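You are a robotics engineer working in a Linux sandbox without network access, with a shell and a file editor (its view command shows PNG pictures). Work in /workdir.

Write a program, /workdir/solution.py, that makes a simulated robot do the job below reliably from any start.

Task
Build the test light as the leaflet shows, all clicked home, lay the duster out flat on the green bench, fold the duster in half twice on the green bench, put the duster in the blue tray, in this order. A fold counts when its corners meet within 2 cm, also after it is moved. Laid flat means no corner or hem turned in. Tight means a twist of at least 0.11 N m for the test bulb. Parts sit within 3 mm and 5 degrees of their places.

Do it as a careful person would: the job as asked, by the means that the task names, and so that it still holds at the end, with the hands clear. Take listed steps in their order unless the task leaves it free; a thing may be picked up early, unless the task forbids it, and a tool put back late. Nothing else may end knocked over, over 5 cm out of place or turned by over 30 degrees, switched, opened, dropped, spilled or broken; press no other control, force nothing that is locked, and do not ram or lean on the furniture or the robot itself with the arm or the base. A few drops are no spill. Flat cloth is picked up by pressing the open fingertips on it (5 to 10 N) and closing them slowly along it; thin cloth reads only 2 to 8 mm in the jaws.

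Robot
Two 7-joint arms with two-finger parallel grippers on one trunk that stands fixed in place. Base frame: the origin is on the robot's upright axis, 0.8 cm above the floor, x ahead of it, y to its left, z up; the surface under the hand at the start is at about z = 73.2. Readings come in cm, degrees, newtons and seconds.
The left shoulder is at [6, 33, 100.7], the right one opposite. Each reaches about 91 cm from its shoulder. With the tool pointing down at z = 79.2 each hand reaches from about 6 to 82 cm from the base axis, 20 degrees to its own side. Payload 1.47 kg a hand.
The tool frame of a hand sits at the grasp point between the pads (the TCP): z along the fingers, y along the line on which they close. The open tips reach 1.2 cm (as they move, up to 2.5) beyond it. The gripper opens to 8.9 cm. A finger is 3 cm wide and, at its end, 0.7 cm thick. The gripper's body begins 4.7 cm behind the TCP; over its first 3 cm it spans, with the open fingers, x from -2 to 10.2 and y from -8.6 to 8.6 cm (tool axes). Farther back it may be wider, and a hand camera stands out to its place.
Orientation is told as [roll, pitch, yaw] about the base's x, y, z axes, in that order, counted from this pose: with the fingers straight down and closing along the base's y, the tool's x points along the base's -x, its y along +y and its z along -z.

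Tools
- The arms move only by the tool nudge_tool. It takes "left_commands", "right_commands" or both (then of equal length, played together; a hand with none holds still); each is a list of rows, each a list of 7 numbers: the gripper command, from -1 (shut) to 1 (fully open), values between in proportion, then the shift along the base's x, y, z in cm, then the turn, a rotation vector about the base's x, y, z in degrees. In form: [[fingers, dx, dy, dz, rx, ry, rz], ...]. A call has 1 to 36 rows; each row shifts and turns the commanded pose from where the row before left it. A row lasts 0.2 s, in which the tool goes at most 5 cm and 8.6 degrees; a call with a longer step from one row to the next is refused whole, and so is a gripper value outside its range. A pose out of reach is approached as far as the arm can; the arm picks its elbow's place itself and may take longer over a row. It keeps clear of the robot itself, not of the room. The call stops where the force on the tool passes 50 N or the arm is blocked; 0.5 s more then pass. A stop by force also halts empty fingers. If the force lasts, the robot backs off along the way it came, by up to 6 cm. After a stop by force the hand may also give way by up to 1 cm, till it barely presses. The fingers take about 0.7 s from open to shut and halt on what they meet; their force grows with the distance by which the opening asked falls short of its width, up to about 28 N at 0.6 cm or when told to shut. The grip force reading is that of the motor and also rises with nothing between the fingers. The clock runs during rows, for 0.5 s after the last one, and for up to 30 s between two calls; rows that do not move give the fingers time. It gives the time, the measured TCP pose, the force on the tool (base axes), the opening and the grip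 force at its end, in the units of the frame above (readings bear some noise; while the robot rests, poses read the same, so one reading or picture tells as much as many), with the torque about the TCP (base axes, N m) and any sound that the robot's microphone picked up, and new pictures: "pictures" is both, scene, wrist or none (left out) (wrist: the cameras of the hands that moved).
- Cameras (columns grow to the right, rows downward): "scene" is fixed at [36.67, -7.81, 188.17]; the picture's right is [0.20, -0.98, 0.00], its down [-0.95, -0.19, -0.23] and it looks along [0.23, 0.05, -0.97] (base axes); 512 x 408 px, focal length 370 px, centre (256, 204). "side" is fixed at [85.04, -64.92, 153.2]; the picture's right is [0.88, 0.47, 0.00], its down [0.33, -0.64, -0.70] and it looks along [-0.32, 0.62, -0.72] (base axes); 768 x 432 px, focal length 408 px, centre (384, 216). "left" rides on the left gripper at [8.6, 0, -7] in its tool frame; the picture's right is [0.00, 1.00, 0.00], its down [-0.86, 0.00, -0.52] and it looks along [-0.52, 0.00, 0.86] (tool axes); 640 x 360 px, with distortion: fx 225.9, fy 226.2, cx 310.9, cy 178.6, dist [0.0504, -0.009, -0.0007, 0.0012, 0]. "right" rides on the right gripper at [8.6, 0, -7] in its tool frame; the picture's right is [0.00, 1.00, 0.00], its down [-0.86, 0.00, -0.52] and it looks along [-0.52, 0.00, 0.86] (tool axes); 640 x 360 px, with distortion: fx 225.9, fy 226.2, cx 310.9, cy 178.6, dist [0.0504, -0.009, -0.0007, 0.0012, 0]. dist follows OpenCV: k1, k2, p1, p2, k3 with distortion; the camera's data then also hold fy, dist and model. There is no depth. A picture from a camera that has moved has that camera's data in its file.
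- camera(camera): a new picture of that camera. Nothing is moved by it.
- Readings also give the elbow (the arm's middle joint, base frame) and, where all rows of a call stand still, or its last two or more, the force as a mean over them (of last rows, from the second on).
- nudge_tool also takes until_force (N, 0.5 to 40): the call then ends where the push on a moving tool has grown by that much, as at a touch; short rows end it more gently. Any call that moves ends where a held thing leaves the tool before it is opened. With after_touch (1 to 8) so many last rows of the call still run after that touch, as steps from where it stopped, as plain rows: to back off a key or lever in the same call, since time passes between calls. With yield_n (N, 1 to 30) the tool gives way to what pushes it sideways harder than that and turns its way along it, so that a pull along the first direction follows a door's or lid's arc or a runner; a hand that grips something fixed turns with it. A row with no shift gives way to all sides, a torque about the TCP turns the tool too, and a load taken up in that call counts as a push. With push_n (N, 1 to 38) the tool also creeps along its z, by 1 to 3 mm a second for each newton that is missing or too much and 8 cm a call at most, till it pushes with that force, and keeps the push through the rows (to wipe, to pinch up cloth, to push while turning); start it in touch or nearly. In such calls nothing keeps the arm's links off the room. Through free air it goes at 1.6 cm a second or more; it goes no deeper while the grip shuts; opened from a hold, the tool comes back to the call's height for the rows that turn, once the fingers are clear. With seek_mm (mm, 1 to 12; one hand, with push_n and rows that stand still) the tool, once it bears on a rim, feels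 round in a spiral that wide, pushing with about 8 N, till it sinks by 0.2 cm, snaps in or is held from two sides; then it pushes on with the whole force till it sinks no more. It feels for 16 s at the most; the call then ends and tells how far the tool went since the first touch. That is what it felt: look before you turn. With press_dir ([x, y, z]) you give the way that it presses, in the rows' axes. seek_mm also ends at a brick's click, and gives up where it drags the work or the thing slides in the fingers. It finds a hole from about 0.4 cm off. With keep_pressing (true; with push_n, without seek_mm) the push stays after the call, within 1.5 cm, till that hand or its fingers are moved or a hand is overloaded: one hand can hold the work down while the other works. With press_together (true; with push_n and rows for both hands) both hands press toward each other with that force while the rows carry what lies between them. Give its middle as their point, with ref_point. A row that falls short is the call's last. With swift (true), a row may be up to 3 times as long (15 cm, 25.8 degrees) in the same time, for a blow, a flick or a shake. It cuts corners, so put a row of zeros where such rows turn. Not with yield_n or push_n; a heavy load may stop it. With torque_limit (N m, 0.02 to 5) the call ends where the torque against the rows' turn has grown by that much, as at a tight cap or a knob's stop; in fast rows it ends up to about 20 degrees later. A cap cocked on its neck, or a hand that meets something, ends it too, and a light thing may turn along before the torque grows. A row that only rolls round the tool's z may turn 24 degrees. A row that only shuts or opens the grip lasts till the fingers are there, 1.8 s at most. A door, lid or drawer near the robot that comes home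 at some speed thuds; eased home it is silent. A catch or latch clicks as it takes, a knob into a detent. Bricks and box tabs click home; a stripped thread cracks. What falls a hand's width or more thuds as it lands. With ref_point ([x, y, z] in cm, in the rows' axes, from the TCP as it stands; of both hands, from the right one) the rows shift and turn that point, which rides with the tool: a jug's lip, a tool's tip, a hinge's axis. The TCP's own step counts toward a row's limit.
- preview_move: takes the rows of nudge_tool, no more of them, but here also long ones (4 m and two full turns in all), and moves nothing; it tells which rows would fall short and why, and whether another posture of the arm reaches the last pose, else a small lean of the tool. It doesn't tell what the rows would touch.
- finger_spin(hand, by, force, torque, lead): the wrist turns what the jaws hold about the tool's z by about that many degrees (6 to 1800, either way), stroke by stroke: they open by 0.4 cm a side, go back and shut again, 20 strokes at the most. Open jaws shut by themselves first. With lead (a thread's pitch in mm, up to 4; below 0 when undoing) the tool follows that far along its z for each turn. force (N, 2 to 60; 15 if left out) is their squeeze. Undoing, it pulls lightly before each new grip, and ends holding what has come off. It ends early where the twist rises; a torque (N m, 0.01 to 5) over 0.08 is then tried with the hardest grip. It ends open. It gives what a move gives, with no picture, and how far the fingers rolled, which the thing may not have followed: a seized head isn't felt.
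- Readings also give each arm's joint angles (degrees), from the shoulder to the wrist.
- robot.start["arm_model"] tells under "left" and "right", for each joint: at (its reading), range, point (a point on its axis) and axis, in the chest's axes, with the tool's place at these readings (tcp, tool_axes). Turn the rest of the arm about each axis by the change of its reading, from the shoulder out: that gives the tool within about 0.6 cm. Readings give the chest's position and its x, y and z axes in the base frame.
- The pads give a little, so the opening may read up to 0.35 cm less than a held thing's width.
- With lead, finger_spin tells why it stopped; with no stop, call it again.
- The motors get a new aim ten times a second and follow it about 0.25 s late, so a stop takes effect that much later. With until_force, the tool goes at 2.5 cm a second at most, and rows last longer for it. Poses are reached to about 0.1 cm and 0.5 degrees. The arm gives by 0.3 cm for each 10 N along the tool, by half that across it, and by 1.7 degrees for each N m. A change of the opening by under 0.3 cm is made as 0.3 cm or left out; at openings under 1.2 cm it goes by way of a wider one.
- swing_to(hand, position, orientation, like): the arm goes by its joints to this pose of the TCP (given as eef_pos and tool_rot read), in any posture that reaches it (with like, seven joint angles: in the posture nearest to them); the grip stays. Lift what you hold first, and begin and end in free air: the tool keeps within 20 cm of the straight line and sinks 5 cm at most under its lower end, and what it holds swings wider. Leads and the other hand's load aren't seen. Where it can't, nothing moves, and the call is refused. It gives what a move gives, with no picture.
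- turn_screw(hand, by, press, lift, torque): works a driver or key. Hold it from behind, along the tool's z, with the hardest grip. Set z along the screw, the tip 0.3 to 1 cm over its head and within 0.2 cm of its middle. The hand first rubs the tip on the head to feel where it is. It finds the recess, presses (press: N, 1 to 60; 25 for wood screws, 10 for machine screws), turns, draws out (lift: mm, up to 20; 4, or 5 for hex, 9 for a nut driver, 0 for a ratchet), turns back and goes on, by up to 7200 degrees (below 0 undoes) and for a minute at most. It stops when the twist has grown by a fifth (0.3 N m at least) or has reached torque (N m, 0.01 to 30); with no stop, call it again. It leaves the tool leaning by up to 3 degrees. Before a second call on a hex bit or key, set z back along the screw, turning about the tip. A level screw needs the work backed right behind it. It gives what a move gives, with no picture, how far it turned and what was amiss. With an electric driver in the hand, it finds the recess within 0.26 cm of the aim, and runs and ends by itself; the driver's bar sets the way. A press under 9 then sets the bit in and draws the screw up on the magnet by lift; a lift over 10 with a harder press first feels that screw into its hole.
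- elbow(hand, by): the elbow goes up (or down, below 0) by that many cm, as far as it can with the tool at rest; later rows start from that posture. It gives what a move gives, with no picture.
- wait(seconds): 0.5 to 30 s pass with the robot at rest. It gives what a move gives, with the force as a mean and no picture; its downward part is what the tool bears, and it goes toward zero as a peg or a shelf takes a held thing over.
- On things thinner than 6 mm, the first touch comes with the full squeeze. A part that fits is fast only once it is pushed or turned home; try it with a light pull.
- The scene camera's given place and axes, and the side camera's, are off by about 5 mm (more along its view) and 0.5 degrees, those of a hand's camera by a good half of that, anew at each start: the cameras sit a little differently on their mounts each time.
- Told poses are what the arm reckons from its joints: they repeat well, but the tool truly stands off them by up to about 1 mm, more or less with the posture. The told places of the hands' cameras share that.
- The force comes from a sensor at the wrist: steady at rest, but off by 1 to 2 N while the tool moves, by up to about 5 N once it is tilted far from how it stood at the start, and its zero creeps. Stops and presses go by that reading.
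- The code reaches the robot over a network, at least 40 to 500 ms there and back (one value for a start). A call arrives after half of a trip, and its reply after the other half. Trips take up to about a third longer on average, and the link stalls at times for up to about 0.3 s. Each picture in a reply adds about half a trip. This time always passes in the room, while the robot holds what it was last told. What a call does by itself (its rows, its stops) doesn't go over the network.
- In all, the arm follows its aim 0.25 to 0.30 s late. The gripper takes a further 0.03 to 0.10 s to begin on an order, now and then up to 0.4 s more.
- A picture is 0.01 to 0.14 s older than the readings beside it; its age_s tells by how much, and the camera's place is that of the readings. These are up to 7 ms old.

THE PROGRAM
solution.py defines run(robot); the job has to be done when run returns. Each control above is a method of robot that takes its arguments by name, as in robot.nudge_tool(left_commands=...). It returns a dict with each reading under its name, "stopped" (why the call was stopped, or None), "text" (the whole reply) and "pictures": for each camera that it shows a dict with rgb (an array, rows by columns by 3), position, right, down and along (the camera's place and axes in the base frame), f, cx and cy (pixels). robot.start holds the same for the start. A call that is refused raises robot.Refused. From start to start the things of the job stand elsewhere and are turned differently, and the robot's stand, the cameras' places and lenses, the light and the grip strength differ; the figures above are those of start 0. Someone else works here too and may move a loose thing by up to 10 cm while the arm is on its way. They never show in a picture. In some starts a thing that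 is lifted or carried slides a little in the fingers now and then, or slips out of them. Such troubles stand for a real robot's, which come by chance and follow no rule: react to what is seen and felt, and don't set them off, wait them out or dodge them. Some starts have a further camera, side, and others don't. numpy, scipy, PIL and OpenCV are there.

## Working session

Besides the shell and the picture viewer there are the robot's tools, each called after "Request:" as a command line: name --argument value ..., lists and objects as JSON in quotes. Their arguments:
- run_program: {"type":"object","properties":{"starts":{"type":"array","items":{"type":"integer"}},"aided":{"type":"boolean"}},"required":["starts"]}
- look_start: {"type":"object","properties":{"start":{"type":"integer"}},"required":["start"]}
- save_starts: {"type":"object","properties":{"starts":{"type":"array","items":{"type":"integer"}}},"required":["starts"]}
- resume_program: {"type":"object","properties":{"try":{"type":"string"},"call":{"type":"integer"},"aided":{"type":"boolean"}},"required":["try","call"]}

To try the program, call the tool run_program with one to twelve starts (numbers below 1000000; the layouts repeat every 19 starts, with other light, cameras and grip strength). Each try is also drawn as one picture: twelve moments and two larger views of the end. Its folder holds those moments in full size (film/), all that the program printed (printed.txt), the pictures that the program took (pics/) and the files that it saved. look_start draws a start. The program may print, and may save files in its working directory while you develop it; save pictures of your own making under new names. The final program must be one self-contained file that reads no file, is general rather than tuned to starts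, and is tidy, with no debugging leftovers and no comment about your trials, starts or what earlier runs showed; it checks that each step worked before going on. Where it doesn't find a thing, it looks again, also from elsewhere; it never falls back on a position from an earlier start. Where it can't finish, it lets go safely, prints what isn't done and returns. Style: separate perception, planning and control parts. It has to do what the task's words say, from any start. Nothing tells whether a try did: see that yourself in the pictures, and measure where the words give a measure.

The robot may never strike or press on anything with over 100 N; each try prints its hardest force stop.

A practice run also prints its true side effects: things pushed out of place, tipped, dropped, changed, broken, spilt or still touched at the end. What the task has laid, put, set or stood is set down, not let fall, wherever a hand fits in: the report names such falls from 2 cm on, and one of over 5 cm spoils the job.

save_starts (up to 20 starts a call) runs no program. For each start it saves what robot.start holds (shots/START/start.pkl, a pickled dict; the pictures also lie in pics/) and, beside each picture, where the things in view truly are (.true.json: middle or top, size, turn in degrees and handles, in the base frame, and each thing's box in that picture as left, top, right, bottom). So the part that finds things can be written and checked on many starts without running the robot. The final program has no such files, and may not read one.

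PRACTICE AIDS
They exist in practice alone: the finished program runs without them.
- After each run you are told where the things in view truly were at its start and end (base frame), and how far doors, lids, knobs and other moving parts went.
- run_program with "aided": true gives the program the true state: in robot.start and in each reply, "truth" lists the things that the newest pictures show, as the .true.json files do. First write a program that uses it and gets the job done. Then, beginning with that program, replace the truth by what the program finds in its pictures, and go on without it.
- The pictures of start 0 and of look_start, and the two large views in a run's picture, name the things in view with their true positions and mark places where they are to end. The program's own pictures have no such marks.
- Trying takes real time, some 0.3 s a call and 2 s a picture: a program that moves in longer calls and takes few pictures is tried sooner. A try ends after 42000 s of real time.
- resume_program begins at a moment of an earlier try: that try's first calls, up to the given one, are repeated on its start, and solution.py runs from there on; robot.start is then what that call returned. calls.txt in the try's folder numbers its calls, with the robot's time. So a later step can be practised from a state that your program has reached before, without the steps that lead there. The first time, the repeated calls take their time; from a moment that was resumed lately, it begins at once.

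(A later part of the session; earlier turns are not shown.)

Request:
run_program --starts '[231,221,126,109,92,225,75,157,158,159,228,230]' --aided true

```text
start 231: the program ran to its end; ended at 792 s after 482 calls; force stops 1, the hardest at 51 N; side effects: none; picture: runs/196_start231/film.png
truly, at the start (base frame, cm): skirt ring middle [37.4, -26.3, 74.2], turned 69.0 degrees; bulb holder middle [42.4, 4.3, 75.3], turned -37.0 degrees; test bulb middle [54.0, -4.7, 75.2], turned 40.0 degrees; switch module middle [44.3, -7.7, 74.5], turned 173.0 degrees; fuse bridge middle [34.6, -18.3, 74.0], turned -163.0 degrees; pilot neon middle [31.3, -12.6, 74.0], turned -121.0 degrees; probe terminal middle [61.7, -35.2, 74.0], turned 73.0 degrees; duster middle [46.4, 14.1, 75.3], its own corners [[43.4, 23.8, 73.4], [40.3, 14.0, 73.4], [46.2, 12.5, 76.6], [56.0, 15.1, 73.5]], 27% lying open; green bench top [59.1, -35.8, 73.3], turned -97.0 degrees; blue tray top [53.3, 39.0, 73.7], turned -97.0 degrees; solder reel middle [44.3, -46.0, 77.6], turned -97.0 degrees; folded beige shorts middle [40.7, -48.2, 75.7], turned -96.0 degrees; folded beige shorts middle [38.7, -49.4, 74.1], turned -98.0 degrees; red tape middle [36.8, -53.7, 77.5], turned -97.0 degrees; dish middle [61.9, -54.2, 74.4], turned -97.0 degrees; leaflet middle [82.6, -8.7, 86.6], turned -93.0 degrees
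truly, at the end (base frame, cm): skirt ring middle [37.4, -26.3, 74.2], turned 69.0 degrees; bulb holder middle [37.9, -5.8, 75.3], turned -166.0 degrees; test bulb middle [69.1, -15.0, 75.2], turned -119.0 degrees; switch module middle [44.3, -7.7, 74.5], turned 173.0 degrees; fuse bridge middle [34.6, -18.3, 74.0], turned -163.0 degrees; pilot neon middle [31.3, -12.6, 74.0], turned -121.0 degrees; probe terminal middle [61.7, -35.2, 74.0], turned 73.0 degrees; duster middle [53.9, 9.6, 73.5], its own corners [[48.7, 23.4, 73.5], [46.3, -2.9, 73.5], [46.1, -3.5, 73.4], [48.4, 23.7, 73.4]], 51% lying open; green bench top [59.1, -35.8, 73.3], turned -97.0 degrees; blue tray top [53.3, 39.0, 73.7], turned -97.0 degrees; red tape middle [36.8, -53.7, 77.5], turned -97.0 degrees; solder reel middle [44.3, -46.0, 77.6], turned -97.0 degrees; folded beige shorts middle [40.7, -48.2, 75.7], turned -96.0 degrees; folded beige shorts middle [38.7, -49.4, 74.1], turned -98.0 degrees; dish middle [61.9, -54.2, 74.4], turned -97.0 degrees; blue tray middle [53.3, 39.0, 74.7], turned -97.0 degrees
The duster: its hem wasn't caught well; looking again.
The duster: stopped in row 2 (left hand): the force on the tool passed its limit at 51 N (the readings are from after the stop); the commanded pose is now the measured one; looking again.
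The duster: stopped in row 2 (left hand): the arm was blocked (forearm on something outside); the commanded pose is now the measured one; looking again.

start 221: the program ran to its end; ended at 337 s after 197 calls; force stops 1, the hardest at 50 N; side effects: none; picture: runs/196_start221/film.png
truly, at the start (base frame, cm): skirt ring middle [38.7, -24.3, 74.2], turned -28.0 degrees; bulb holder middle [60.7, -13.9, 75.3], turned -117.0 degrees; test bulb middle [69.2, -13.1, 75.2], turned 78.0 degrees; switch module middle [48.0, -17.3, 74.4], turned -175.0 degrees; fuse bridge middle [55.5, 4.9, 74.0], turned 29.0 degrees; pilot neon middle [69.2, -2.9, 74.0], turned -84.0 degrees; probe terminal middle [38.8, -2.8, 74.0], turned 172.0 degrees; duster middle [53.1, 16.5, 74.9], its own corners [[43.3, 20.3, 73.3], [48.2, 11.2, 73.4], [52.7, 5.4, 73.3], [59.4, 22.8, 73.4]], 35% lying open; green bench top [69.0, -25.7, 73.3], turned -79.0 degrees; blue tray top [40.4, 43.6, 73.7], turned -79.0 degrees; blue tray middle [40.4, 43.6, 74.7], turned -79.0 degrees; solder reel middle [58.0, -40.0, 77.6], turned -79.0 degrees; folded beige shorts middle [55.2, -43.2, 75.7], turned -78.0 degrees; folded beige shorts middle [53.7, -45.0, 74.0], turned -81.0 degrees; red tape middle [53.2, -49.6, 77.4], turned -79.0 degrees
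truly, at the end (base frame, cm): skirt ring middle [38.7, -24.3, 74.2], turned -28.0 degrees; bulb holder middle [60.7, -13.9, 75.3], turned -117.0 degrees; test bulb middle [69.2, -13.1, 75.2], turned 78.0 degrees; switch module middle [48.0, -17.3, 74.4], turned -175.0 degrees; fuse bridge middle [55.3, 4.9, 74.0], turned 29.0 degrees; pilot neon middle [69.2, -2.9, 74.0], turned -84.0 degrees; probe terminal middle [38.5, -5.7, 74.0], turned 87.0 degrees; duster middle [34.4, 13.8, 73.4], its own corners [[38.1, 28.5, 73.5], [43.3, 2.0, 73.4], [43.7, 1.4, 73.3], [38.2, 28.3, 73.4]], 52% lying open; green bench top [69.0, -25.7, 73.3], turned -79.0 degrees; blue tray top [40.4, 43.6, 73.7], turned -79.0 degrees; red tape middle [53.2, -49.6, 77.4], turned -79.0 degrees; folded beige shorts middle [55.2, -43.2, 75.7], turned -78.0 degrees; solder reel middle [58.0, -40.0, 77.6], turned -79.0 degrees; folded beige shorts middle [53.7, -45.0, 74.0], turned -81.0 degrees; dish middle [77.3, -42.4, 74.4], turned -79.0 degrees; grey shorts middle [68.2, -83.3, 76.6], its own corners (two of the hem, then the upper outer ends) [[63.5, -83.1, 73.4], [66.8, -95.7, 73.4], [77.1, -93.6, 73.8], [76.8, -78.6, 73.5]], the middle of its top edge [71.6, -90.4, 73.4], 18% lying open
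The duster: stopped in row 3 (left hand): the force on the tool passed its limit at 50 N (the readings are from after the stop); the commanded pose is now the measured one; looking again.
The duster: its hem wasn't caught well; looking again.

start 126: the program ran to its end; ended at 393 s after 195 calls; force stops 0; side effects: none; picture: runs/196_start126/film.png
truly, at the start (base frame, cm): skirt ring middle [38.7, -24.3, 75.7], turned -28.0 degrees; bulb holder middle [60.7, -13.9, 76.8], turned -117.0 degrees; test bulb middle [69.2, -13.1, 76.7], turned 78.0 degrees; switch module middle [48.0, -17.3, 75.9], turned -175.0 degrees; fuse bridge middle [55.5, 4.9, 75.5], turned 29.0 degrees; pilot neon middle [69.2, -2.9, 75.5], turned -84.0 degrees; probe terminal middle [38.8, -2.8, 75.5], turned 172.0 degrees; duster middle [53.1, 16.5, 76.5], its own corners [[43.3, 20.3, 74.9], [48.2, 11.2, 74.9], [52.7, 5.4, 74.9], [59.4, 22.8, 74.9]], 35% lying open; green bench top [69.0, -25.7, 74.8], turned -79.0 degrees; blue tray top [40.4, 43.6, 75.2], turned -79.0 degrees; solder reel middle [58.0, -40.0, 79.1], turned -79.0 degrees
truly, at the end (base frame, cm): skirt ring middle [38.7, -24.3, 75.7], turned -28.0 degrees; bulb holder middle [60.7, -13.9, 76.8], turned -117.0 degrees; test bulb middle [69.2, -13.1, 76.7], turned 78.0 degrees; switch module middle [48.0, -17.3, 75.9], turned -175.0 degrees; fuse bridge middle [60.4, 3.9, 75.5], turned 15.0 degrees; pilot neon middle [69.2, -2.9, 75.5], turned -84.0 degrees; probe terminal middle [38.3, -5.6, 75.5], turned 82.0 degrees; duster middle [32.9, 14.9, 75.1], its own corners [[36.0, 29.4, 74.9], [36.4, 29.7, 75.0], [42.9, 3.6, 74.9], [42.1, 3.2, 74.9]], 50% lying open; green bench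 top [69.0, -25.7, 74.8], turned -79.0 degrees; blue tray top [40.4, 43.6, 75.2], turned -79.0 degrees; red tape middle [53.2, -49.6, 79.0], turned -79.0 degrees; folded beige shorts middle [55.2, -43.2, 77.2], turned -78.0 degrees; solder reel middle [58.0, -40.0, 79.1], turned -79.0 degrees; folded beige shorts middle [53.7, -45.0, 75.6], turned -81.0 degrees; dish middle [77.3, -42.4, 75.9], turned -79.0 degrees; grey shorts middle [68.2, -83.3, 78.1], its own corners (two of the hem, then the upper outer ends) [[63.5, -83.1, 74.9], [66.8, -95.7, 74.9], [77.1, -93.6, 75.4], [76.8, -78.6, 75.0]], the middle of its top edge [71.6, -90.4, 74.9], 18% lying open
The duster: its hem wasn't caught well; looking again.

start 109: the program ran to its end; ended at 452 s after 263 calls; force stops 0; side effects: none; picture: runs/196_start109/film.png
truly, at the start (base frame, cm): skirt ring middle [37.0, -24.7, 75.5], turned 80.0 degrees; bulb holder middle [64.5, -8.6, 76.6], turned -143.0 degrees; test bulb middle [70.1, -20.8, 76.4], turned 147.0 degrees; switch module middle [44.7, -21.5, 75.7], turned -136.0 degrees; fuse bridge middle [71.9, -13.7, 75.3], turned -174.0 degrees; pilot neon middle [58.8, -35.2, 75.3], turned -47.0 degrees; probe terminal middle [67.3, -30.9, 75.3], turned -88.0 degrees; duster middle [55.6, 7.5, 76.1], its own corners [[47.0, 13.5, 74.6], [50.4, 4.1, 74.6], [54.2, -4.2, 75.9], [63.9, 14.2, 74.6]], 32% lying open; green bench top [65.5, -41.6, 74.6], turned -94.0 degrees; blue tray top [55.8, 32.8, 75.0], turned -94.0 degrees; solder reel middle [51.2, -52.6, 78.9], turned -94.0 degrees; folded beige shorts middle [47.7, -55.0, 77.0], turned -93.0 degrees; blue tray middle [55.8, 32.8, 76.0], turned -94.0 degrees; folded beige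 shorts middle [45.8, -56.3, 75.3], turned -95.0 degrees
truly, at the end (base frame, cm): skirt ring middle [37.0, -24.7, 75.5], turned 80.0 degrees; bulb holder middle [65.3, -10.8, 76.6], turned 177.0 degrees; test bulb middle [70.1, -20.8, 76.4], turned 147.0 degrees; switch module middle [44.7, -21.5, 75.7], turned -136.0 degrees; fuse bridge middle [71.9, -13.7, 75.3], turned -174.0 degrees; pilot neon middle [58.8, -35.2, 75.3], turned -47.0 degrees; probe terminal middle [67.3, -30.9, 75.3], turned -88.0 degrees; duster middle [42.7, 4.8, 74.8], its own corners [[50.8, 17.8, 74.6], [50.7, 17.6, 74.8], [48.0, -9.2, 75.9], [47.6, -9.0, 74.8]], 50% lying open; green bench top [65.5, -41.6, 74.6], turned -94.0 degrees; blue tray top [55.8, 32.8, 75.0], turned -94.0 degrees; red tape middle [44.1, -60.6, 78.7], turned -94.0 degrees; folded beige shorts middle [47.7, -55.0, 77.0], turned -93.0 degrees; solder reel middle [51.2, -52.6, 78.9], turned -94.0 degrees; folded beige shorts middle [45.8, -56.3, 75.3], turned -95.0 degrees; dish middle [69.2, -59.9, 75.7], turned -94.0 degrees; grey shorts middle [49.9, -97.1, 77.9], its own corners (two of the hem, then the upper outer ends) [[45.4, -95.7, 74.7], [45.4, -108.7, 74.7], [55.8, -109.3, 75.1], [59.4, -94.7, 74.8]], the middle of its top edge [51.4, -104.8, 74.7], 18% lying open
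The duster: its hem wasn't caught well; looking again.
The duster: there is no room to drag it; looking again.

start 92: the program ran to its end; ended at 903 s after 462 calls; force stops 0; side effects: none; picture: runs/196_start92/film.png
truly, at the start (base frame, cm): skirt ring middle [36.4, 0.4, 74.2], turned -64.0 degrees; bulb holder middle [54.6, 24.3, 75.3], turned 142.0 degrees; test bulb middle [41.4, 13.3, 75.1], turned 180.0 degrees; switch module middle [35.3, 30.5, 74.4], turned 71.0 degrees; fuse bridge middle [44.9, 21.2, 74.0], turned 59.0 degrees; pilot neon middle [65.0, 25.9, 74.0], turned 72.0 degrees; probe terminal middle [67.9, 19.6, 74.0], turned -24.0 degrees; duster middle [48.5, 39.1, 74.8], its own corners [[38.8, 40.5, 73.3], [46.3, 34.9, 73.4], [50.8, 37.5, 76.4], [50.8, 50.3, 73.5]], 29% lying open; green bench top [67.2, -4.9, 73.3], turned -78.0 degrees; blue tray top [36.8, 63.7, 73.7], turned -78.0 degrees; solder reel middle [56.6, -19.5, 77.6], turned -78.0 degrees; folded beige shorts middle [54.0, -22.7, 75.7], turned -76.0 degrees; folded beige shorts middle [52.5, -24.6, 74.0], turned -79.0 degrees; red tape middle [52.1, -29.2, 77.4], turned -78.0 degrees; blue tray middle [36.8, 63.7, 74.7], turned -78.0 degrees
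truly, at the end (base frame, cm): skirt ring middle [36.4, 0.4, 74.2], turned -64.0 degrees; bulb holder middle [55.3, 23.6, 75.3], turned 126.0 degrees; test bulb middle [41.4, 13.3, 75.1], turned 180.0 degrees; switch module middle [27.4, 25.6, 74.4], turned 7.0 degrees; fuse bridge middle [45.2, 20.7, 74.0], turned 50.0 degrees; pilot neon middle [65.2, 25.9, 74.0], turned -18.0 degrees; probe terminal middle [67.9, 19.6, 74.0], turned -24.0 degrees; duster middle [36.8, 33.7, 73.7], its own corners [[23.0, 46.3, 73.3], [29.9, 20.1, 73.3], [48.0, 22.0, 76.2], [49.8, 46.1, 73.3]], 80% lying open; green bench top [67.2, -4.9, 73.3], turned -78.0 degrees; blue tray top [36.8, 63.7, 73.7], turned -78.0 degrees; red tape middle [52.1, -29.2, 77.4], turned -78.0 degrees; folded beige shorts middle [54.0, -22.7, 75.7], turned -76.0 degrees; folded beige shorts middle [52.5, -24.6, 74.0], turned -79.0 degrees; solder reel middle [56.6, -19.5, 77.6], turned -78.0 degrees; blue tray middle [36.8, 63.7, 74.7], turned -78.0 degrees; leaflet middle [80.5, 25.6, 86.5], turned -78.0 degrees
The duster: there is no room to drag it; looking again.
The duster: there is no room to drag it; looking again.

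start 225: the program ran to its end; ended at 714 s after 379 calls; force stops 0; side effects: wl switch on the floor; picture: runs/196_start225/film.png
truly, at the start (base frame, cm): skirt ring middle [36.4, 0.4, 75.1], turned -64.0 degrees; bulb holder middle [54.6, 24.3, 76.2], turned 142.0 degrees; test bulb middle [41.4, 13.3, 76.1], turned 180.0 degrees; switch module middle [35.3, 30.5, 75.4], turned 71.0 degrees; fuse bridge middle [44.9, 21.2, 74.9], turned 59.0 degrees; pilot neon middle [65.0, 25.9, 74.9], turned 72.0 degrees; probe terminal middle [67.9, 19.6, 74.9], turned -24.0 degrees; duster middle [48.5, 39.1, 75.8], its own corners [[38.8, 40.5, 74.3], [46.3, 34.9, 74.3], [50.8, 37.5, 77.3], [50.8, 50.3, 74.5]], 29% lying open; green bench top [67.2, -4.9, 74.2], turned -78.0 degrees; blue tray top [36.8, 63.7, 74.6], turned -78.0 degrees; solder reel middle [56.6, -19.5, 78.6], turned -78.0 degrees; blue tray middle [36.8, 63.7, 75.6], turned -78.0 degrees; folded beige shorts middle [54.0, -22.7, 76.6], turned -76.0 degrees; folded beige shorts middle [52.5, -24.5, 75.0], turned -79.0 degrees; red tape middle [52.1, -29.2, 78.4], turned -78.0 degrees; leaflet middle [80.5, 25.6, 87.5], turned -78.0 degrees
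truly, at the end (base frame, cm): skirt ring middle [36.4, 0.4, 75.1], turned -64.0 degrees; bulb holder middle [56.6, 23.1, 76.2], turned 92.0 degrees; test bulb middle [41.4, 13.3, 76.1], turned 180.0 degrees; switch module middle [43.5, 34.4, 1.3], turned -13.0 degrees; fuse bridge middle [44.5, 20.4, 74.9], turned 71.0 degrees; pilot neon middle [65.0, 25.9, 74.9], turned 72.0 degrees; probe terminal middle [67.9, 19.6, 74.9], turned -24.0 degrees; duster middle [41.3, 33.6, 74.6], its own corners [[38.7, 19.1, 74.4], [30.9, 45.2, 74.3], [32.1, 44.7, 75.0], [39.7, 19.1, 74.4]], 50% lying open; green bench top [67.2, -4.9, 74.2], turned -78.0 degrees; red tape middle [52.1, -29.2, 78.4], turned -78.0 degrees; folded beige shorts middle [54.0, -22.7, 76.6], turned -76.0 degrees; solder reel middle [56.6, -19.5, 78.6], turned -78.0 degrees; folded beige shorts middle [52.5, -24.5, 75.0], turned -79.0 degrees; leaflet middle [80.5, 25.6, 87.5], turned -78.0 degrees; dish middle [76.0, -21.4, 75.3], turned -78.0 degrees; grey shorts middle [68.0, -62.5, 77.6], its own corners (two of the hem, then the upper outer ends) [[63.4, -62.4, 74.4], [67.0, -74.9, 74.4], [77.2, -72.5, 74.8], [76.5, -57.5, 74.5]], the middle of its top edge [71.6, -69.4, 74.4], 18% lying open
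The duster: there is no room to drag it; looking again.
The duster: its hem wasn't caught well; looking again.
The duster: its hem wasn't caught well; looking again.
The duster: the arm falls short; looking again.

start 75: the program ran to its end; ended at 328 s after 210 calls; force stops 0; side effects: none; picture: runs/196_start75/film.png
truly, at the start (base frame, cm): skirt ring middle [39.2, -20.0, 74.5], turned -164.0 degrees; bulb holder middle [57.1, -4.7, 75.6], turned -81.0 degrees; test bulb middle [68.7, -20.5, 75.5], turned -95.0 degrees; switch module middle [51.4, -2.7, 74.7], turned 167.0 degrees; fuse bridge middle [40.7, -5.2, 74.3], turned -162.0 degrees; pilot neon middle [46.8, -15.8, 74.3], turned 110.0 degrees; probe terminal middle [62.4, -30.7, 74.3], turned 97.0 degrees; duster middle [58.7, 15.2, 75.5], its own corners [[51.6, 22.6, 73.6], [53.3, 13.7, 73.6], [58.7, 11.4, 76.7], [65.3, 20.8, 73.6]], 26% lying open; green bench top [66.4, -36.7, 73.6], turned -98.0 degrees; blue tray top [62.1, 38.2, 74.0], turned -98.0 degrees; solder reel middle [51.3, -46.6, 77.9], turned -98.0 degrees; folded beige shorts middle [47.8, -48.7, 76.0], turned -97.0 degrees; folded beige shorts middle [45.7, -49.9, 74.3], turned -100.0 degrees; red tape middle [43.7, -54.1, 77.7], turned -98.0 degrees; blue tray middle [62.1, 38.2, 75.0], turned -98.0 degrees
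truly, at the end (base frame, cm): skirt ring middle [39.2, -20.0, 74.5], turned -164.0 degrees; bulb holder middle [57.1, -4.7, 75.6], turned -81.0 degrees; test bulb middle [68.7, -20.5, 75.5], turned -95.0 degrees; switch module middle [53.0, -3.7, 74.7], turned 119.0 degrees; fuse bridge middle [40.7, -5.2, 74.3], turned -162.0 degrees; pilot neon middle [46.8, -15.8, 74.3], turned 110.0 degrees; probe terminal middle [62.4, -30.7, 74.3], turned 97.0 degrees; duster middle [52.1, 11.6, 73.8], its own corners [[47.2, 25.6, 73.7], [44.3, -1.2, 73.9], [43.7, -1.2, 73.6], [47.3, 26.0, 73.6]], 51% lying open; green bench top [66.4, -36.7, 73.6], turned -98.0 degrees; blue tray top [62.1, 38.2, 74.0], turned -98.0 degrees; red tape middle [43.7, -54.1, 77.7], turned -98.0 degrees; folded beige shorts middle [47.8, -48.7, 76.0], turned -97.0 degrees; solder reel middle [51.3, -46.6, 77.9], turned -98.0 degrees; folded beige shorts middle [45.7, -49.9, 74.3], turned -100.0 degrees; dish middle [68.8, -55.2, 74.7], turned -98.0 degrees; leaflet middle [84.3, -23.0, 86.8], turned -102.0 degrees
The duster: its hem wasn't caught well; looking again.

start 157: the program ran to its end; ended at 301 s after 169 calls; force stops 0; side effects: none; picture: runs/196_start157/film.png
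truly, at the start (base frame, cm): skirt ring middle [34.1, -12.0, 75.6], turned -160.0 degrees; bulb holder middle [29.0, -4.1, 76.7], turned -80.0 degrees; test bulb middle [33.4, 5.0, 76.6], turned -70.0 degrees; switch module middle [57.0, -8.7, 75.8], turned -85.0 degrees; fuse bridge middle [56.2, 11.4, 75.4], turned 114.0 degrees; pilot neon middle [35.3, -5.8, 75.4], turned -128.0 degrees; probe terminal middle [56.9, -20.8, 75.4], turned -84.0 degrees; duster middle [44.5, 18.4, 76.4], its own corners [[37.2, 25.3, 76.6], [37.8, 15.9, 74.7], [40.6, 6.2, 77.5], [52.0, 22.4, 74.7]], 33% lying open; green bench top [56.7, -27.3, 74.7], turned -94.0 degrees; blue tray top [46.3, 47.0, 75.1], turned -94.0 degrees; leaflet middle [73.6, -11.8, 87.9], turned -103.0 degrees; solder reel middle [42.4, -38.4, 79.0], turned -94.0 degrees; folded beige shorts middle [39.0, -40.8, 77.1], turned -92.0 degrees; folded beige shorts middle [37.1, -42.1, 75.4], turned -95.0 degrees; blue tray middle [46.3, 47.0, 76.1], turned -94.0 degrees; red tape middle [35.4, -46.5, 78.8], turned -94.0 degrees
truly, at the end (base frame, cm): skirt ring middle [34.1, -12.0, 75.6], turned -160.0 degrees; bulb holder middle [29.0, -4.1, 76.7], turned -80.0 degrees; test bulb middle [38.0, 0.4, 76.6], turned 117.0 degrees; switch module middle [57.0, -8.7, 75.8], turned -85.0 degrees; fuse bridge middle [58.6, 11.2, 75.4], turned 137.0 degrees; pilot neon middle [35.3, -5.8, 75.4], turned -128.0 degrees; probe terminal middle [56.9, -20.8, 75.4], turned -84.0 degrees; duster middle [34.1, 20.0, 74.8], its own corners [[41.5, 32.8, 74.9], [39.5, 5.9, 74.8], [39.7, 5.7, 74.7], [41.2, 33.3, 74.7]], 52% lying open; green bench top [56.7, -27.3, 74.7], turned -94.0 degrees; blue tray top [46.3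, 47.0, 75.1], turned -94.0 degrees; red tape middle [35.4, -46.5, 78.8], turned -94.0 degrees; solder reel middle [42.4, -38.4, 79.0], turned -94.0 degrees; folded beige shorts middle [39.0, -40.8, 77.1], turned -92.0 degrees; folded beige shorts middle [37.1, -42.1, 75.4], turned -95.0 degrees; dish middle [60.5, -45.6, 75.8], turned -94.0 degrees; grey shorts middle [41.5, -82.9, 78.0], its own corners (two of the hem, then the upper outer ends) [[37.0, -81.5, 74.8], [37.1, -94.6, 74.8], [47.5, -95.1, 75.2], [51.0, -80.5, 74.9]], the middle of its top edge [43.1, -90.6, 74.8], 18% lying open
The duster: its hem wasn't caught well; looking again.

start 158: the program ran to its end; ended at 384 s after 220 calls; force stops 0; side effects: none; picture: runs/196_start158/film.png
truly, at the start (base frame, cm): skirt ring middle [47.5, -4.3, 74.1], turned 3.0 degrees; bulb holder middle [40.4, -2.6, 75.2], turned -11.0 degrees; test bulb middle [72.0, 1.7, 75.2], turned 21.0 degrees; switch module middle [41.1, -23.0, 74.4], turned 96.0 degrees; fuse bridge middle [62.0, 1.8, 73.9], turned -10.0 degrees; pilot neon middle [47.3, 10.0, 73.9], turned 140.0 degrees; probe terminal middle [36.1, -18.9, 73.9], turned -36.0 degrees; duster middle [52.6, 18.7, 75.1], its own corners [[45.4, 25.4, 73.3], [49.7, 16.0, 73.4], [53.0, 5.6, 76.8], [63.3, 25.9, 73.3]], 36% lying open; green bench top [67.9, -27.5, 73.2], turned -87.0 degrees; blue tray top [49.5, 45.3, 73.6], turned -87.0 degrees; solder reel middle [55.0, -40.1, 77.6], turned -87.0 degrees; folded beige shorts middle [51.9, -42.8, 75.7], turned -86.0 degrees; folded beige shorts middle [50.1, -44.4, 74.0], turned -89.0 degrees; red tape middle [48.9, -48.9, 77.4], turned -87.0 degrees; blue tray middle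 [49.5, 45.3, 74.6], turned -87.0 degrees
truly, at the end (base frame, cm): skirt ring middle [47.5, -4.3, 74.1], turned 3.0 degrees; bulb holder middle [40.4, -2.6, 75.2], turned -11.0 degrees; test bulb middle [72.0, 1.7, 75.2], turned 21.0 degrees; switch module middle [41.1, -23.0, 74.4], turned 96.0 degrees; fuse bridge middle [62.7, 1.3, 73.9], turned -18.0 degrees; pilot neon middle [39.4, 0.2, 73.9], turned 53.0 degrees; probe terminal middle [36.1, -18.9, 73.9], turned -36.0 degrees; duster middle [60.2, 16.8, 73.4], its own corners [[52.7, 29.7, 73.4], [54.7, 3.1, 73.4], [54.9, 2.8, 73.3], [52.9, 29.9, 73.3]], 50% lying open; green bench top [67.9, -27.5, 73.2], turned -87.0 degrees; blue tray top [49.5, 45.3, 73.6], turned -87.0 degrees; red tape middle [48.9, -48.9, 77.4], turned -87.0 degrees; folded beige shorts middle [51.9, -42.8, 75.7], turned -86.0 degrees; folded beige shorts middle [50.1, -44.4, 74.0], turned -89.0 degrees; solder reel middle [55.0, -40.1, 77.6], turned -87.0 degrees; leaflet middle [89.1, 2.7, 86.5], turned -90.0 degrees; dish middle [73.8, -45.2, 74.3], turned -87.0 degrees
The duster: its hem wasn't caught well; looking again.
The duster: its hem wasn't caught well; looking again.

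start 159: the program ran to its end; ended at 607 s after 291 calls; force stops 1, the hardest at 72 N; side effects: none; picture: runs/196_start159/film.png
truly, at the start (base frame, cm): skirt ring middle [47.0, 3.4, 74.9], turned 119.0 degrees; bulb holder middle [46.3, -4.8, 76.0], turned 66.0 degrees; test bulb middle [66.3, 1.5, 75.9], turned -125.0 degrees; switch module middle [52.9, -5.7, 75.1], turned 42.0 degrees; fuse bridge middle [78.1, -13.2, 74.7], turned 59.0 degrees; pilot neon middle [70.1, -20.6, 74.7], turned -152.0 degrees; probe terminal middle [70.7, -11.9, 74.7], turned -110.0 degrees; duster middle [55.4, 21.6, 75.9], its own corners [[44.8, 24.7, 74.1], [52.3, 17.6, 74.1], [59.9, 9.3, 75.2], [58.6, 29.7, 74.2]], 32% lying open; green bench top [77.3, -24.1, 74.0], turned -79.0 degrees; blue tray top [48.9, 45.3, 74.4], turned -79.0 degrees; blue tray middle [48.9, 45.3, 75.4], turned -79.0 degrees; solder reel middle [66.2, -38.4, 78.3], turned -79.0 degrees; folded beige shorts middle [63.5, -41.6, 76.4], turned -78.0 degrees
truly, at the end (base frame, cm): skirt ring middle [46.0, -1.1, 74.9], turned 138.0 degrees; bulb holder middle [46.4, -5.2, 76.0], turned 63.0 degrees; test bulb middle [66.9, 1.3, 75.9], turned -133.0 degrees; switch module middle [52.9, -5.7, 75.1], turned 42.0 degrees; fuse bridge middle [78.1, -13.2, 74.7], turned 59.0 degrees; pilot neon middle [70.1, -20.6, 74.7], turned -152.0 degrees; probe terminal middle [70.7, -11.9, 74.7], turned -110.0 degrees; duster middle [63.8, 19.4, 74.2], its own corners [[59.9, 4.5, 74.1], [54.6, 31.5, 74.1], [55.0, 31.3, 74.3], [59.4, 5.3, 74.2]], 53% lying open; green bench top [77.3, -24.1, 74.0], turned -79.0 degrees; blue tray top [48.9, 45.3, 74.4], turned -79.0 degrees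; red tape middle [61.4, -48.0, 78.2], turned -79.0 degrees; leaflet middle [92.0, 7.4, 87.3], turned -76.0 degrees; folded beige shorts middle [63.5, -41.6, 76.4], turned -78.0 degrees; folded beige shorts middle [61.9, -43.4, 74.8], turned -81.0 degrees; solder reel middle [66.2, -38.4, 78.3], turned -79.0 degrees
The duster: stopped in row 4 (left hand): the arm was blocked (forearm on something outside); the commanded pose is now the measured one; looking again.
The duster: stopped in row 9 (left hand): the arm was blocked (forearm on something outside); the commanded pose is now the measured one; looking again.
The duster: stopped in row 1 (left hand): the arm was blocked (forearm on something outside); the commanded pose is now the measured one; looking again.

start 228: the program ran to its end; ended at 978 s after 471 calls; force stops 0; side effects: wl duster is still touched; picture: runs/196_start228/film.png
truly, at the start (base frame, cm): skirt ring middle [49.9, 7.2, 74.5], turned -20.0 degrees; bulb holder middle [47.7, -13.7, 75.6], turned -111.0 degrees; test bulb middle [46.7, -5.9, 75.6], turned -150.0 degrees; switch module middle [41.1, -17.2, 74.8], turned -87.0 degrees; fuse bridge middle [73.8, -14.7, 74.3], turned 166.0 degrees; pilot neon middle [56.5, 2.7, 74.3], turned -66.0 degrees; probe terminal middle [74.8, -7.2, 74.3], turned -104.0 degrees; duster middle [63.7, 20.2, 75.5], its own corners [[54.6, 23.7, 73.7], [59.8, 17.1, 73.7], [67.5, 6.4, 74.9], [69.7, 28.3, 73.7]], 32% lying open; green bench top [69.8, -27.5, 73.6], turned -94.0 degrees; blue tray top [60.3, 47.0, 74.0], turned -94.0 degrees; solder reel middle [55.4, -38.4, 78.0], turned -94.0 degrees; folded beige shorts middle [52.0, -40.7, 76.0], turned -93.0 degrees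; folded beige shorts middle [50.0, -42.1, 74.4], turned -96.0 degrees; red tape middle [48.3, -46.4, 77.8], turned -94.0 degrees; dish middle [73.4, -45.8, 74.7], turned -94.0 degrees; leaflet middle [93.1, -8.1, 86.9], turned -97.0 degrees
truly, at the end (base frame, cm): skirt ring middle [48.1, 1.0, 74.5], turned 23.0 degrees; bulb holder middle [47.7, -13.7, 75.6], turned -111.0 degrees; test bulb middle [46.7, -5.9, 75.6], turned -150.0 degrees; switch module middle [41.1, -17.2, 74.8], turned -87.0 degrees; fuse bridge middle [73.8, -14.7, 74.3], turned 166.0 degrees; pilot neon middle [61.5, 9.1, 74.4], turned -117.0 degrees; probe terminal middle [74.8, -7.2, 74.3], turned -104.0 degrees; duster middle [63.2, 23.0, 73.8], its own corners [[51.1, 37.5, 73.7], [54.1, 19.2, 73.7], [74.3, 6.9, 73.7], [78.0, 34.3, 73.7]], 93% lying open; green bench top [69.8, -27.5, 73.6], turned -94.0 degrees; blue tray top [60.3, 47.0, 74.0], turned -94.0 degrees; red tape middle [48.3, -46.4, 77.8], turned -94.0 degrees; blue tray middle [60.3, 47.0, 75.0], turned -94.0 degrees; folded beige shorts middle [52.0, -40.7, 76.0], turned -93.0 degrees; solder reel middle [55.4, -38.4, 78.0], turned -94.0 degrees; folded beige shorts middle [50.0, -42.1, 74.4], turned -96.0 degrees; dish middle [73.4, -45.8, 74.7], turned -94.0 degrees

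start 230: the program ran to its end; ended at 958 s after 521 calls; force stops 0; side effects: wl duster is still touched; picture: runs/196_start230/film.png
truly, at the start (base frame, cm): skirt ring middle [35.4, -9.8, 75.4], turned -144.0 degrees; bulb holder middle [39.5, 15.2, 76.5], turned -82.0 degrees; test bulb middle [35.4, 6.1, 76.4], turned 133.0 degrees; switch module middle [51.9, 8.6, 75.7], turned 60.0 degrees; fuse bridge middle [45.9, 11.0, 75.2], turned 31.0 degrees; pilot neon middle [69.4, -6.5, 75.2], turned -53.0 degrees; probe terminal middle [60.6, 12.5, 75.2], turned 27.0 degrees; duster middle [56.8, 24.1, 76.2], its own corners [[51.5, 32.8, 74.6], [51.4, 22.5, 74.6], [57.3, 19.0, 78.1], [66.0, 29.5, 74.6]], 30% lying open; green bench top [62.1, -21.7, 74.5], turned -93.0 degrees; blue tray top [50.8, 52.5, 74.9], turned -93.0 degrees; solder reel middle [48.0, -33.0, 78.8], turned -93.0 degrees; folded beige shorts middle [44.7, -35.4, 76.9], turned -92.0 degrees; folded beige shorts middle [42.7, -36.8, 75.3], turned -94.0 degrees; red tape middle [41.1, -41.1, 78.7], turned -93.0 degrees
truly, at the end (base frame, cm): skirt ring middle [35.4, -9.8, 75.4], turned -144.0 degrees; bulb holder middle [34.6, 8.5, 76.5], turned 58.0 degrees; test bulb middle [36.2, 5.1, 76.4], turned 126.0 degrees; switch module middle [51.6, 8.4, 75.7], turned 68.0 degrees; fuse bridge middle [44.9, 9.0, 75.2], turned 33.0 degrees; pilot neon middle [69.4, -6.5, 75.2], turned -53.0 degrees; probe terminal middle [56.4, 7.4, 75.2], turned 8.0 degrees; duster middle [49.4, 24.3, 74.9], its own corners [[36.0, 11.9, 74.6], [57.1, 9.8, 74.9], [64.6, 35.7, 74.7], [37.1, 37.9, 74.6]], 85% lying open; green bench top [62.1, -21.7, 74.5], turned -93.0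 degrees; blue tray top [50.8, 52.5, 74.9], turned -93.0 degrees; red tape middle [41.1, -41.1, 78.7], turned -93.0 degrees; solder reel middle [48.0, -33.0, 78.8], turned -93.0 degrees; folded beige shorts middle [44.7, -35.4, 76.9], turned -92.0 degrees; folded beige shorts middle [42.7, -36.8, 75.3], turned -94.0 degrees; dish middle [66.2, -39.9, 75.6], turned -93.0 degrees; blue tray middle [50.8, 52.5, 75.9], turned -93.0 degrees
The duster: there is no room to drag it; looking again.
The duster: there is no room to drag it; looking again.
The duster: stopped in row 7 (left hand): the arm was blocked (arm near the robot's body); the commanded pose is now the measured one; looking again.
```

```bash
cd /workdir && for d in runs/196*; do echo "== $d"; grep -h "scoop\|look\|PRINT\|EXC\|plan" $d/log.txt | sed -E 's/ v[0-9]+ ([01]) a([0-9.]+).*/ \1 \2/; s/^[0-9]+ +//; s/look [0-9]+ #[0-9]+ //; s/scoop #[0-9]+ l/S/; s/ y[0-9]+ z/ z/; s/PRINT #[0-9]+ The duster: /!/; s/; looking again.//; s/its hem wasn.t caught well/hem/' | tr '\n' '|'; echo; done
```

```text
== runs/196_start109
 164 f0 0.32 0 0.31| 203 f0 0.55 0 0.54| 253 f0 0.87 0 0.87| 322 f0 0.83 0 0.82| 351 f0 0.98 0 0.97| 380 f0 0.97 0 0.97| 413 f0 0.97 0 0.97| 456 f0 0.92 0 0.93| 483 f0 0.98 0 0.98| 510 f0 0.98 1 0.98| 543   plan l+-17:0/20:10>30 r+0:0/25:10>30 w-180 c7| 560   S 0.17 0.24 z 2.9| 572 !hem| 589 f0 0.95 0 0.93| 643 f0 0.92 0 0.89| 666 !there is no room to drag it| 712 f0 0.92 0 0.88| 744 f0 0.98 0 0.98| 776   plan l+0:0/15:10>30 r+0:0/25:10>30 w-180 c9| 790   S 0.17 0.17 z 3.9 2.8| 865 f1 1.19 1 1.00|
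== runs/196_start126
 200 f0 0.35 0 0.32| 238 f0 0.51 0 0.49| 277 f0 0.62 0 0.61| 298 f0 0.62 0 0.61| 327 f0 0.80 0 0.80| 355 f0 0.96 0 0.97| 383 f0 0.96 0 0.96| 426 f0 0.94 0 0.95| 452 f0 0.97 1 0.98| 499   plan l-24:0/20:-12>30 r-24:0/20:10>30 w-180 c24| 515   S 0.15 0.15 z 4.2 4.2| 528 !hem| 546 f0 0.96 0 0.96| 580 f0 0.97 1 0.98| 644   plan l-24:0/20:-12>30 r-24:0/20:10>30 w-180 c24| 663   S 0.15 0.15 z 4.0 3.9| 759 f1 0.89 1 0.99|
== runs/196_start157
 179 f0 0.33 0 0.31| 221 f0 0.50 0 0.50| 268 f0 0.87 0 0.87| 294 f0 0.87 0 0.87| 323 f0 0.96 1 0.96| 360   plan l+-24:0/20:-12>24 r+0:0/25:10>30 w-180 c19| 376   S 0.15 0.15 z 3.7 2.1| 387 !hem| 403 f0 0.96 0 0.94| 446 f0 0.88 0 0.88| 471 f0 0.99 1 0.99| 507   plan l+-24:0/20:-12>24 r+0:0/25:10>30 w-180 c19| 522   S 0.15 0.15 z 3.9 2.4| 611 f1 0.62 1 0.99|
== runs/196_start158
 190 f0 0.36 0 0.36| 223 f0 0.57 0 0.56| 274 f0 0.68 0 0.68| 319 f0 0.83 0 0.84| 351 f0 0.96 0 0.96| 385 f0 0.96 1 0.96| 425   plan l+-17:0/20:0>24r r+0:0/25:10>30 w0 c12| 441   S 0.15 0.15 z 3.6 2.5| 452 !hem| 472 f0 0.97 1 0.97| 502   plan l+-10:0/20:0>24r r+0:0/25:10>30 w0 c11| 518   S 0.15 0.18 z 2.5| 532 !hem| 544 f0 0.92 0 0.88| 572 f0 0.94 0 0.91| 604 f0 0.96 1 0.97| 640   plan l+-17:0/20:0>24r r+0:0/25:10>30 w0 c13| 655   S 0.15 0.15 z 3.6 3.3| 753 f1 0.37 1 0.99|
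== runs/196_start159
 210 f0 0.32 0 0.31| 255 f0 0.49 0 0.49| 301 f0 0.63 0 0.63| 337 f0 0.78 0 0.77| 374 f0 0.93 0 0.94| 409 f0 0.96 0 0.96| 440 f0 0.96 0 0.96| 484 f0 0.96 1 0.97| 535 !stopped in row 4 (left hand): the arm was blocked (forearm on something outside); the commanded pose is now the measured one| 553 f0 0.95 1 0.97| 606   plan l-0:0/25:10>24r r-0:0/17:10>30 w0 c14| 623   S 0.0 0.16 z 1.8| 637 !stopped in row 9 (left hand): the arm was blocked (forearm on something outside); the commanded pose is now the measured one| 653 f0 0.95 0 0.94| 686 f0 0.91 0 0.87| 725 f0 0.96 0 0.97| 759 f0 0.96 0 0.97| 814 f0 0.96 0 0.96| 857 f0 0.96 1 0.98| 901   plan l-0:0/25:0>24r r-0:0/17:10>30 w0 c17| 903 !stopped in row 1 (left hand): the arm was blocked (forearm on something outside); the commanded pose is now the measured one| 921 f0 0.96 1 0.99| 963   plan l+-24:0/20:10>24r r+0:0/25:10>30 w0 c18| 981   S 0.16 0.16 z 3.9 3.3|f1 0.95 1 1.00|
== runs/196_start221
 181 f0 0.35 0 0.32| 218 f0 0.51 0 0.49| 268 f0 0.70 0 0.69| 276 !stopped in row 3 (left hand): the force on the tool passed its limit at 50 N (the readings are from after the stop); the commanded pose is now the measured one| 284 f0 0.70 0 0.70| 309 f0 0.90 0 0.90| 336 f0 0.97 1 0.97| 378   plan l-10:0/25:-12>30 r-10:0/17:10>30 w-180 c20| 394   S 0.15 0.15 z 4.1 4.0| 405 !hem| 428 f0 0.98 0 0.96| 454 f0 0.96 0 0.95| 485 f0 0.88 0 0.88| 508 f0 0.93 0 0.94| 532 f0 0.98 1 0.99| 574   plan l-10:0/25:-12>30 r-10:0/20:10>30 w-180 c23| 590   S 0.15 0.15 z 3.2 3.1| 672 f1 0.73 1 1.00|
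== runs/196_start225
 172 f0 0.29 0 0.29| 216 f0 0.46 0 0.43| 267 f0 0.46 0 0.48| 312 !there is no room to drag it| 361 f0 0.46 0 0.47| 388 f0 0.47 0 0.48| 418 f0 0.79 0 0.80| 449 f0 0.90 0 0.90| 489 f0 0.75 0 0.76| 513 f0 0.94 0 0.96| 545 f0 0.95 0 0.96| 574 f0 0.92 0 0.93| 628 f0 0.95 0 0.97| 679 f0 0.93 0 0.94| 710 f0 0.95 0 0.97| 741 f0 0.97 0 0.97| 787   plan l+-17:0/20:-12>24r r+10:10/25:10>30 w0 c17| 808   S 0.16 0.16 z 3.9 2.3| 820 !hem| 835 f0 0.96 0 0.96| 901 f0 0.91 0 0.92| 927 f0 0.98 0 0.98| 968   plan l+-17:0/20:-12>24r r+10:10/25:10>30 w0 c18| 982   S 0.0 0.16 z 3.7 1.1| 992 !hem|f0 0.96 0 0.96|f0 0.95 0 0.96|f0 0.95 0 0.97|f0 0.89 0 0.89|f0 0.98 1 0.99|plan l+-17:0/20:-12>24r r+10:10/25:10>30 w0 c18|S 0.16 0.16 z 3.7 2.0|!the arm falls short|f1 1.48 1 0.99|
== runs/196_start228
 197 f0 0.32 0 0.30| 241 f0 0.43 0 0.41| 279 f0 0.60 0 0.59| 310 f0 0.77 0 0.79| 342 f0 0.89 0 0.89| 370 f0 0.91 0 0.91| 411 f0 0.86 0 0.87| 449 f0 0.92 0 0.92| 476 f0 0.93 0 0.93| 505 f0 0.92 0 0.92| 540 f0 0.87 0 0.87| 586 f0 0.89 0 0.89| 624 f0 0.91 0 0.91| 659 f0 0.94 0 0.94| 703 f0 0.90 0 0.90| 744 f0 0.90 0 0.91| 773 f0 0.94 0 0.94| 807 f0 0.92 0 0.93| 835 f0 0.92 0 0.92| 860 f0 0.92 0 0.92| 888 f0 0.94 0 0.94| 912 f0 0.93 0 0.93| 951 f0 0.92 0 0.92| 977 f0 0.92 0 0.92|f0 0.94 0 0.94|f0 0.93 0 0.93|f0 0.90 0 0.91|f0 0.91 0 0.91|f0 0.94 0 0.95|f0 0.94 0 0.94|f0 0.90 0 0.90|f0 0.90 0 0.89|f0 0.92 0 0.92|f0 0.95 0 0.94|f0 0.90 0 0.90|f0 0.90 0 0.89|f0 0.94 0 0.95|f0 0.91 0 0.91|f0 0.92 0 0.93|f0 0.92 0 0.92|f0 0.94 0 0.94|f0 0.93 0 0.93|f0 0.92 0 0.93|f0 0.93 0 0.93|f0 0.94 0 0.95|EXC TimeoutError('watchdog') [('drag', 1733), ('move', 1669), ('move', 1575), ('follow', 1563), ('play', 1545), ('_logged', 2451)]|
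== runs/196_start230
 177 f0 0.30 0 0.28| 212 f0 0.47 0 0.48| 291 f0 0.43 0 0.43| 315 f0 0.56 0 0.55| 347 f0 0.74 0 0.73| 386 f0 0.87 0 0.87| 415 !there is no room to drag it| 465 f0 0.87 0 0.88| 509 f0 0.82 0 0.81| 538 f0 0.84 0 0.86| 565 f0 0.95 0 0.96| 605 f0 0.88 0 0.87| 654 f0 0.86 0 0.86| 703 f0 0.82 0 0.82| 729 f0 0.95 0 0.97| 755 !there is no room to drag it| 797 f0 0.95 0 0.97| 826 f0 0.97 1 0.97| 867   plan l+-10:0/25:10>18 r+0:0/25:10>24 w0 c18| 880   S 0.15 0.15 z 3.4 2.3| 887 !stopped in row 7 (left hand): the arm was blocked (arm near the robot's body); the commanded pose is now the measured one| 902 f0 0.96 0 0.96| 927 f0 0.95 0 0.96| 957 f0 0.79 0 0.79| 994 f0 0.86 0 0.86|f0 0.85 0 0.86|f0 0.96 0 0.96|f0 0.96 0 0.96|f0 0.92 0 0.94|f0 0.95 0 0.95|f0 0.97 0 0.97|f0 0.96 0 0.97|f0 0.90 0 0.90|f0 0.79 0 0.79|f0 0.90 0 0.90|f0 0.96 0 0.97|f0 0.94 0 0.95|f0 0.92 0 0.92|f0 0.84 0 0.84|f0 0.92 0 0.93|f0 0.88 0 0.88|f0 0.87 0 0.87|f0 0.97 0 0.97|f0 0.85 0 0.86|EXC TimeoutError('watchdog') [('spread', 2282), ('drag', 1732), ('slide', 1599), ('follow', 1563), ('play', 1545), ('_logged', 2451)]|
== runs/196_start231
 177 f0 0.27 0 0.25| 217 f0 0.59 0 0.57| 258 f0 0.78 0 0.78| 293 f0 0.82 0 0.82| 320 f0 0.91 0 0.92| 348 f0 0.95 0 0.96| 381 f0 0.88 0 0.88| 425 f0 0.82 0 0.82| 450 f0 0.88 0 0.89| 477 f0 0.95 0 0.96| 509 f0 0.94 0 0.93| 545 f0 0.90 0 0.90| 583 f0 0.90 0 0.90| 611 f0 0.94 0 0.95| 674 f0 0.84 0 0.83| 712 f0 0.85 0 0.84| 741 f0 0.96 0 0.97| 779 f0 0.90 0 0.92| 803 f0 0.96 0 0.97| 831 f0 0.93 0 0.94| 871 f0 0.97 1 0.98| 907   plan l+-10:0/25:10>24r r+0:0/25:10>30 w0 c11| 926   S 0.17 0.17 z 4.1 3.5| 934 !hem| 947 f0 0.98 0 0.97| 983 f0 0.97 1 0.98|!stopped in row 2 (left hand): the force on the tool passed its limit at 51 N (the readings are from after the stop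); the commanded pose is now the measured one|f0 0.97 0 0.98|f0 0.94 0 0.96|f0 0.97 0 0.97|f0 0.98 0 0.99|f0 0.97 0 0.99|plan l+-10:0/25:10>24r r+0:0/25:10>30 w0 c12|!stopped in row 2 (left hand): the arm was blocked (forearm on something outside); the commanded pose is now the measured one|f0 0.98 0 1.00|f0 0.97 0 0.97|f0 0.95 0 0.96|f0 0.98 1 0.99|plan l+-17:0/20:10>24r r+0:0/25:10>30 w0 c14|S 0.17 0.17 z 3.5 2.8|f1 0.64 1 0.99|
== runs/196_start75
 178 f0 0.26 0 0.25| 214 f0 0.46 0 0.45| 263 f0 0.92 0 0.91| 286 f0 0.89 0 0.89| 315 f0 0.97 1 0.97| 353   plan l+-10:0/25:10>24r r+0:0/25:10>30 w0 c8| 368   S 0.16 0.16 z 4.4 3.0| 378 !hem| 395 f0 0.96 0 0.95| 424 f0 0.96 0 0.96| 452 f0 0.93 0 0.95| 486 f0 0.95 0 0.96| 512 f0 0.98 1 0.99| 548   plan l+-10:0/25:10>24r r+0:0/25:10>30 w0 c8| 563   S 0.16 0.16 z 3.5 2.5| 658 f1 0.67 1 0.99|
== runs/196_start92
 179 f0 0.29 0 0.29| 217 f0 0.43 0 0.42| 282 f0 0.45 0 0.46| 327 !there is no room to drag it| 376 f0 0.45 0 0.45| 410 f0 0.49 0 0.48| 440 f0 0.80 0 0.81| 468 f0 0.88 0 0.88| 519 f0 0.73 0 0.74| 549 f0 0.94 0 0.96| 579 f0 0.95 0 0.97| 604 f0 0.91 0 0.93| 688 f0 0.78 0 0.80| 735 f0 0.84 0 0.85| 758 f0 0.92 0 0.93| 787 f0 0.83 0 0.83| 868 f0 0.79 0 0.79| 894 f0 0.93 0 0.95| 927 f0 0.92 0 0.94| 952 f0 0.89 0 0.90|f0 0.81 0 0.81|f0 0.95 0 0.96|f0 0.94 0 0.95|f0 0.83 0 0.84|f0 0.88 0 0.89|f0 0.95 0 0.96|f0 0.93 0 0.94|f0 0.90 0 0.92|f0 0.89 0 0.91|f0 0.95 0 0.96|f0 0.93 0 0.94|f0 0.91 0 0.93|f0 0.77 0 0.78|f0 0.80 0 0.80|f0 0.84 0 0.84|f0 0.77 0 0.78|!there is no room to drag it|f0 0.77 0 0.78|f0 0.80 0 0.82|EXC TimeoutError('watchdog') [('travel', 1710), ('move', 1669), ('move', 1575), ('follow', 1563), ('play', 1545), ('_logged', 2451)]|
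```

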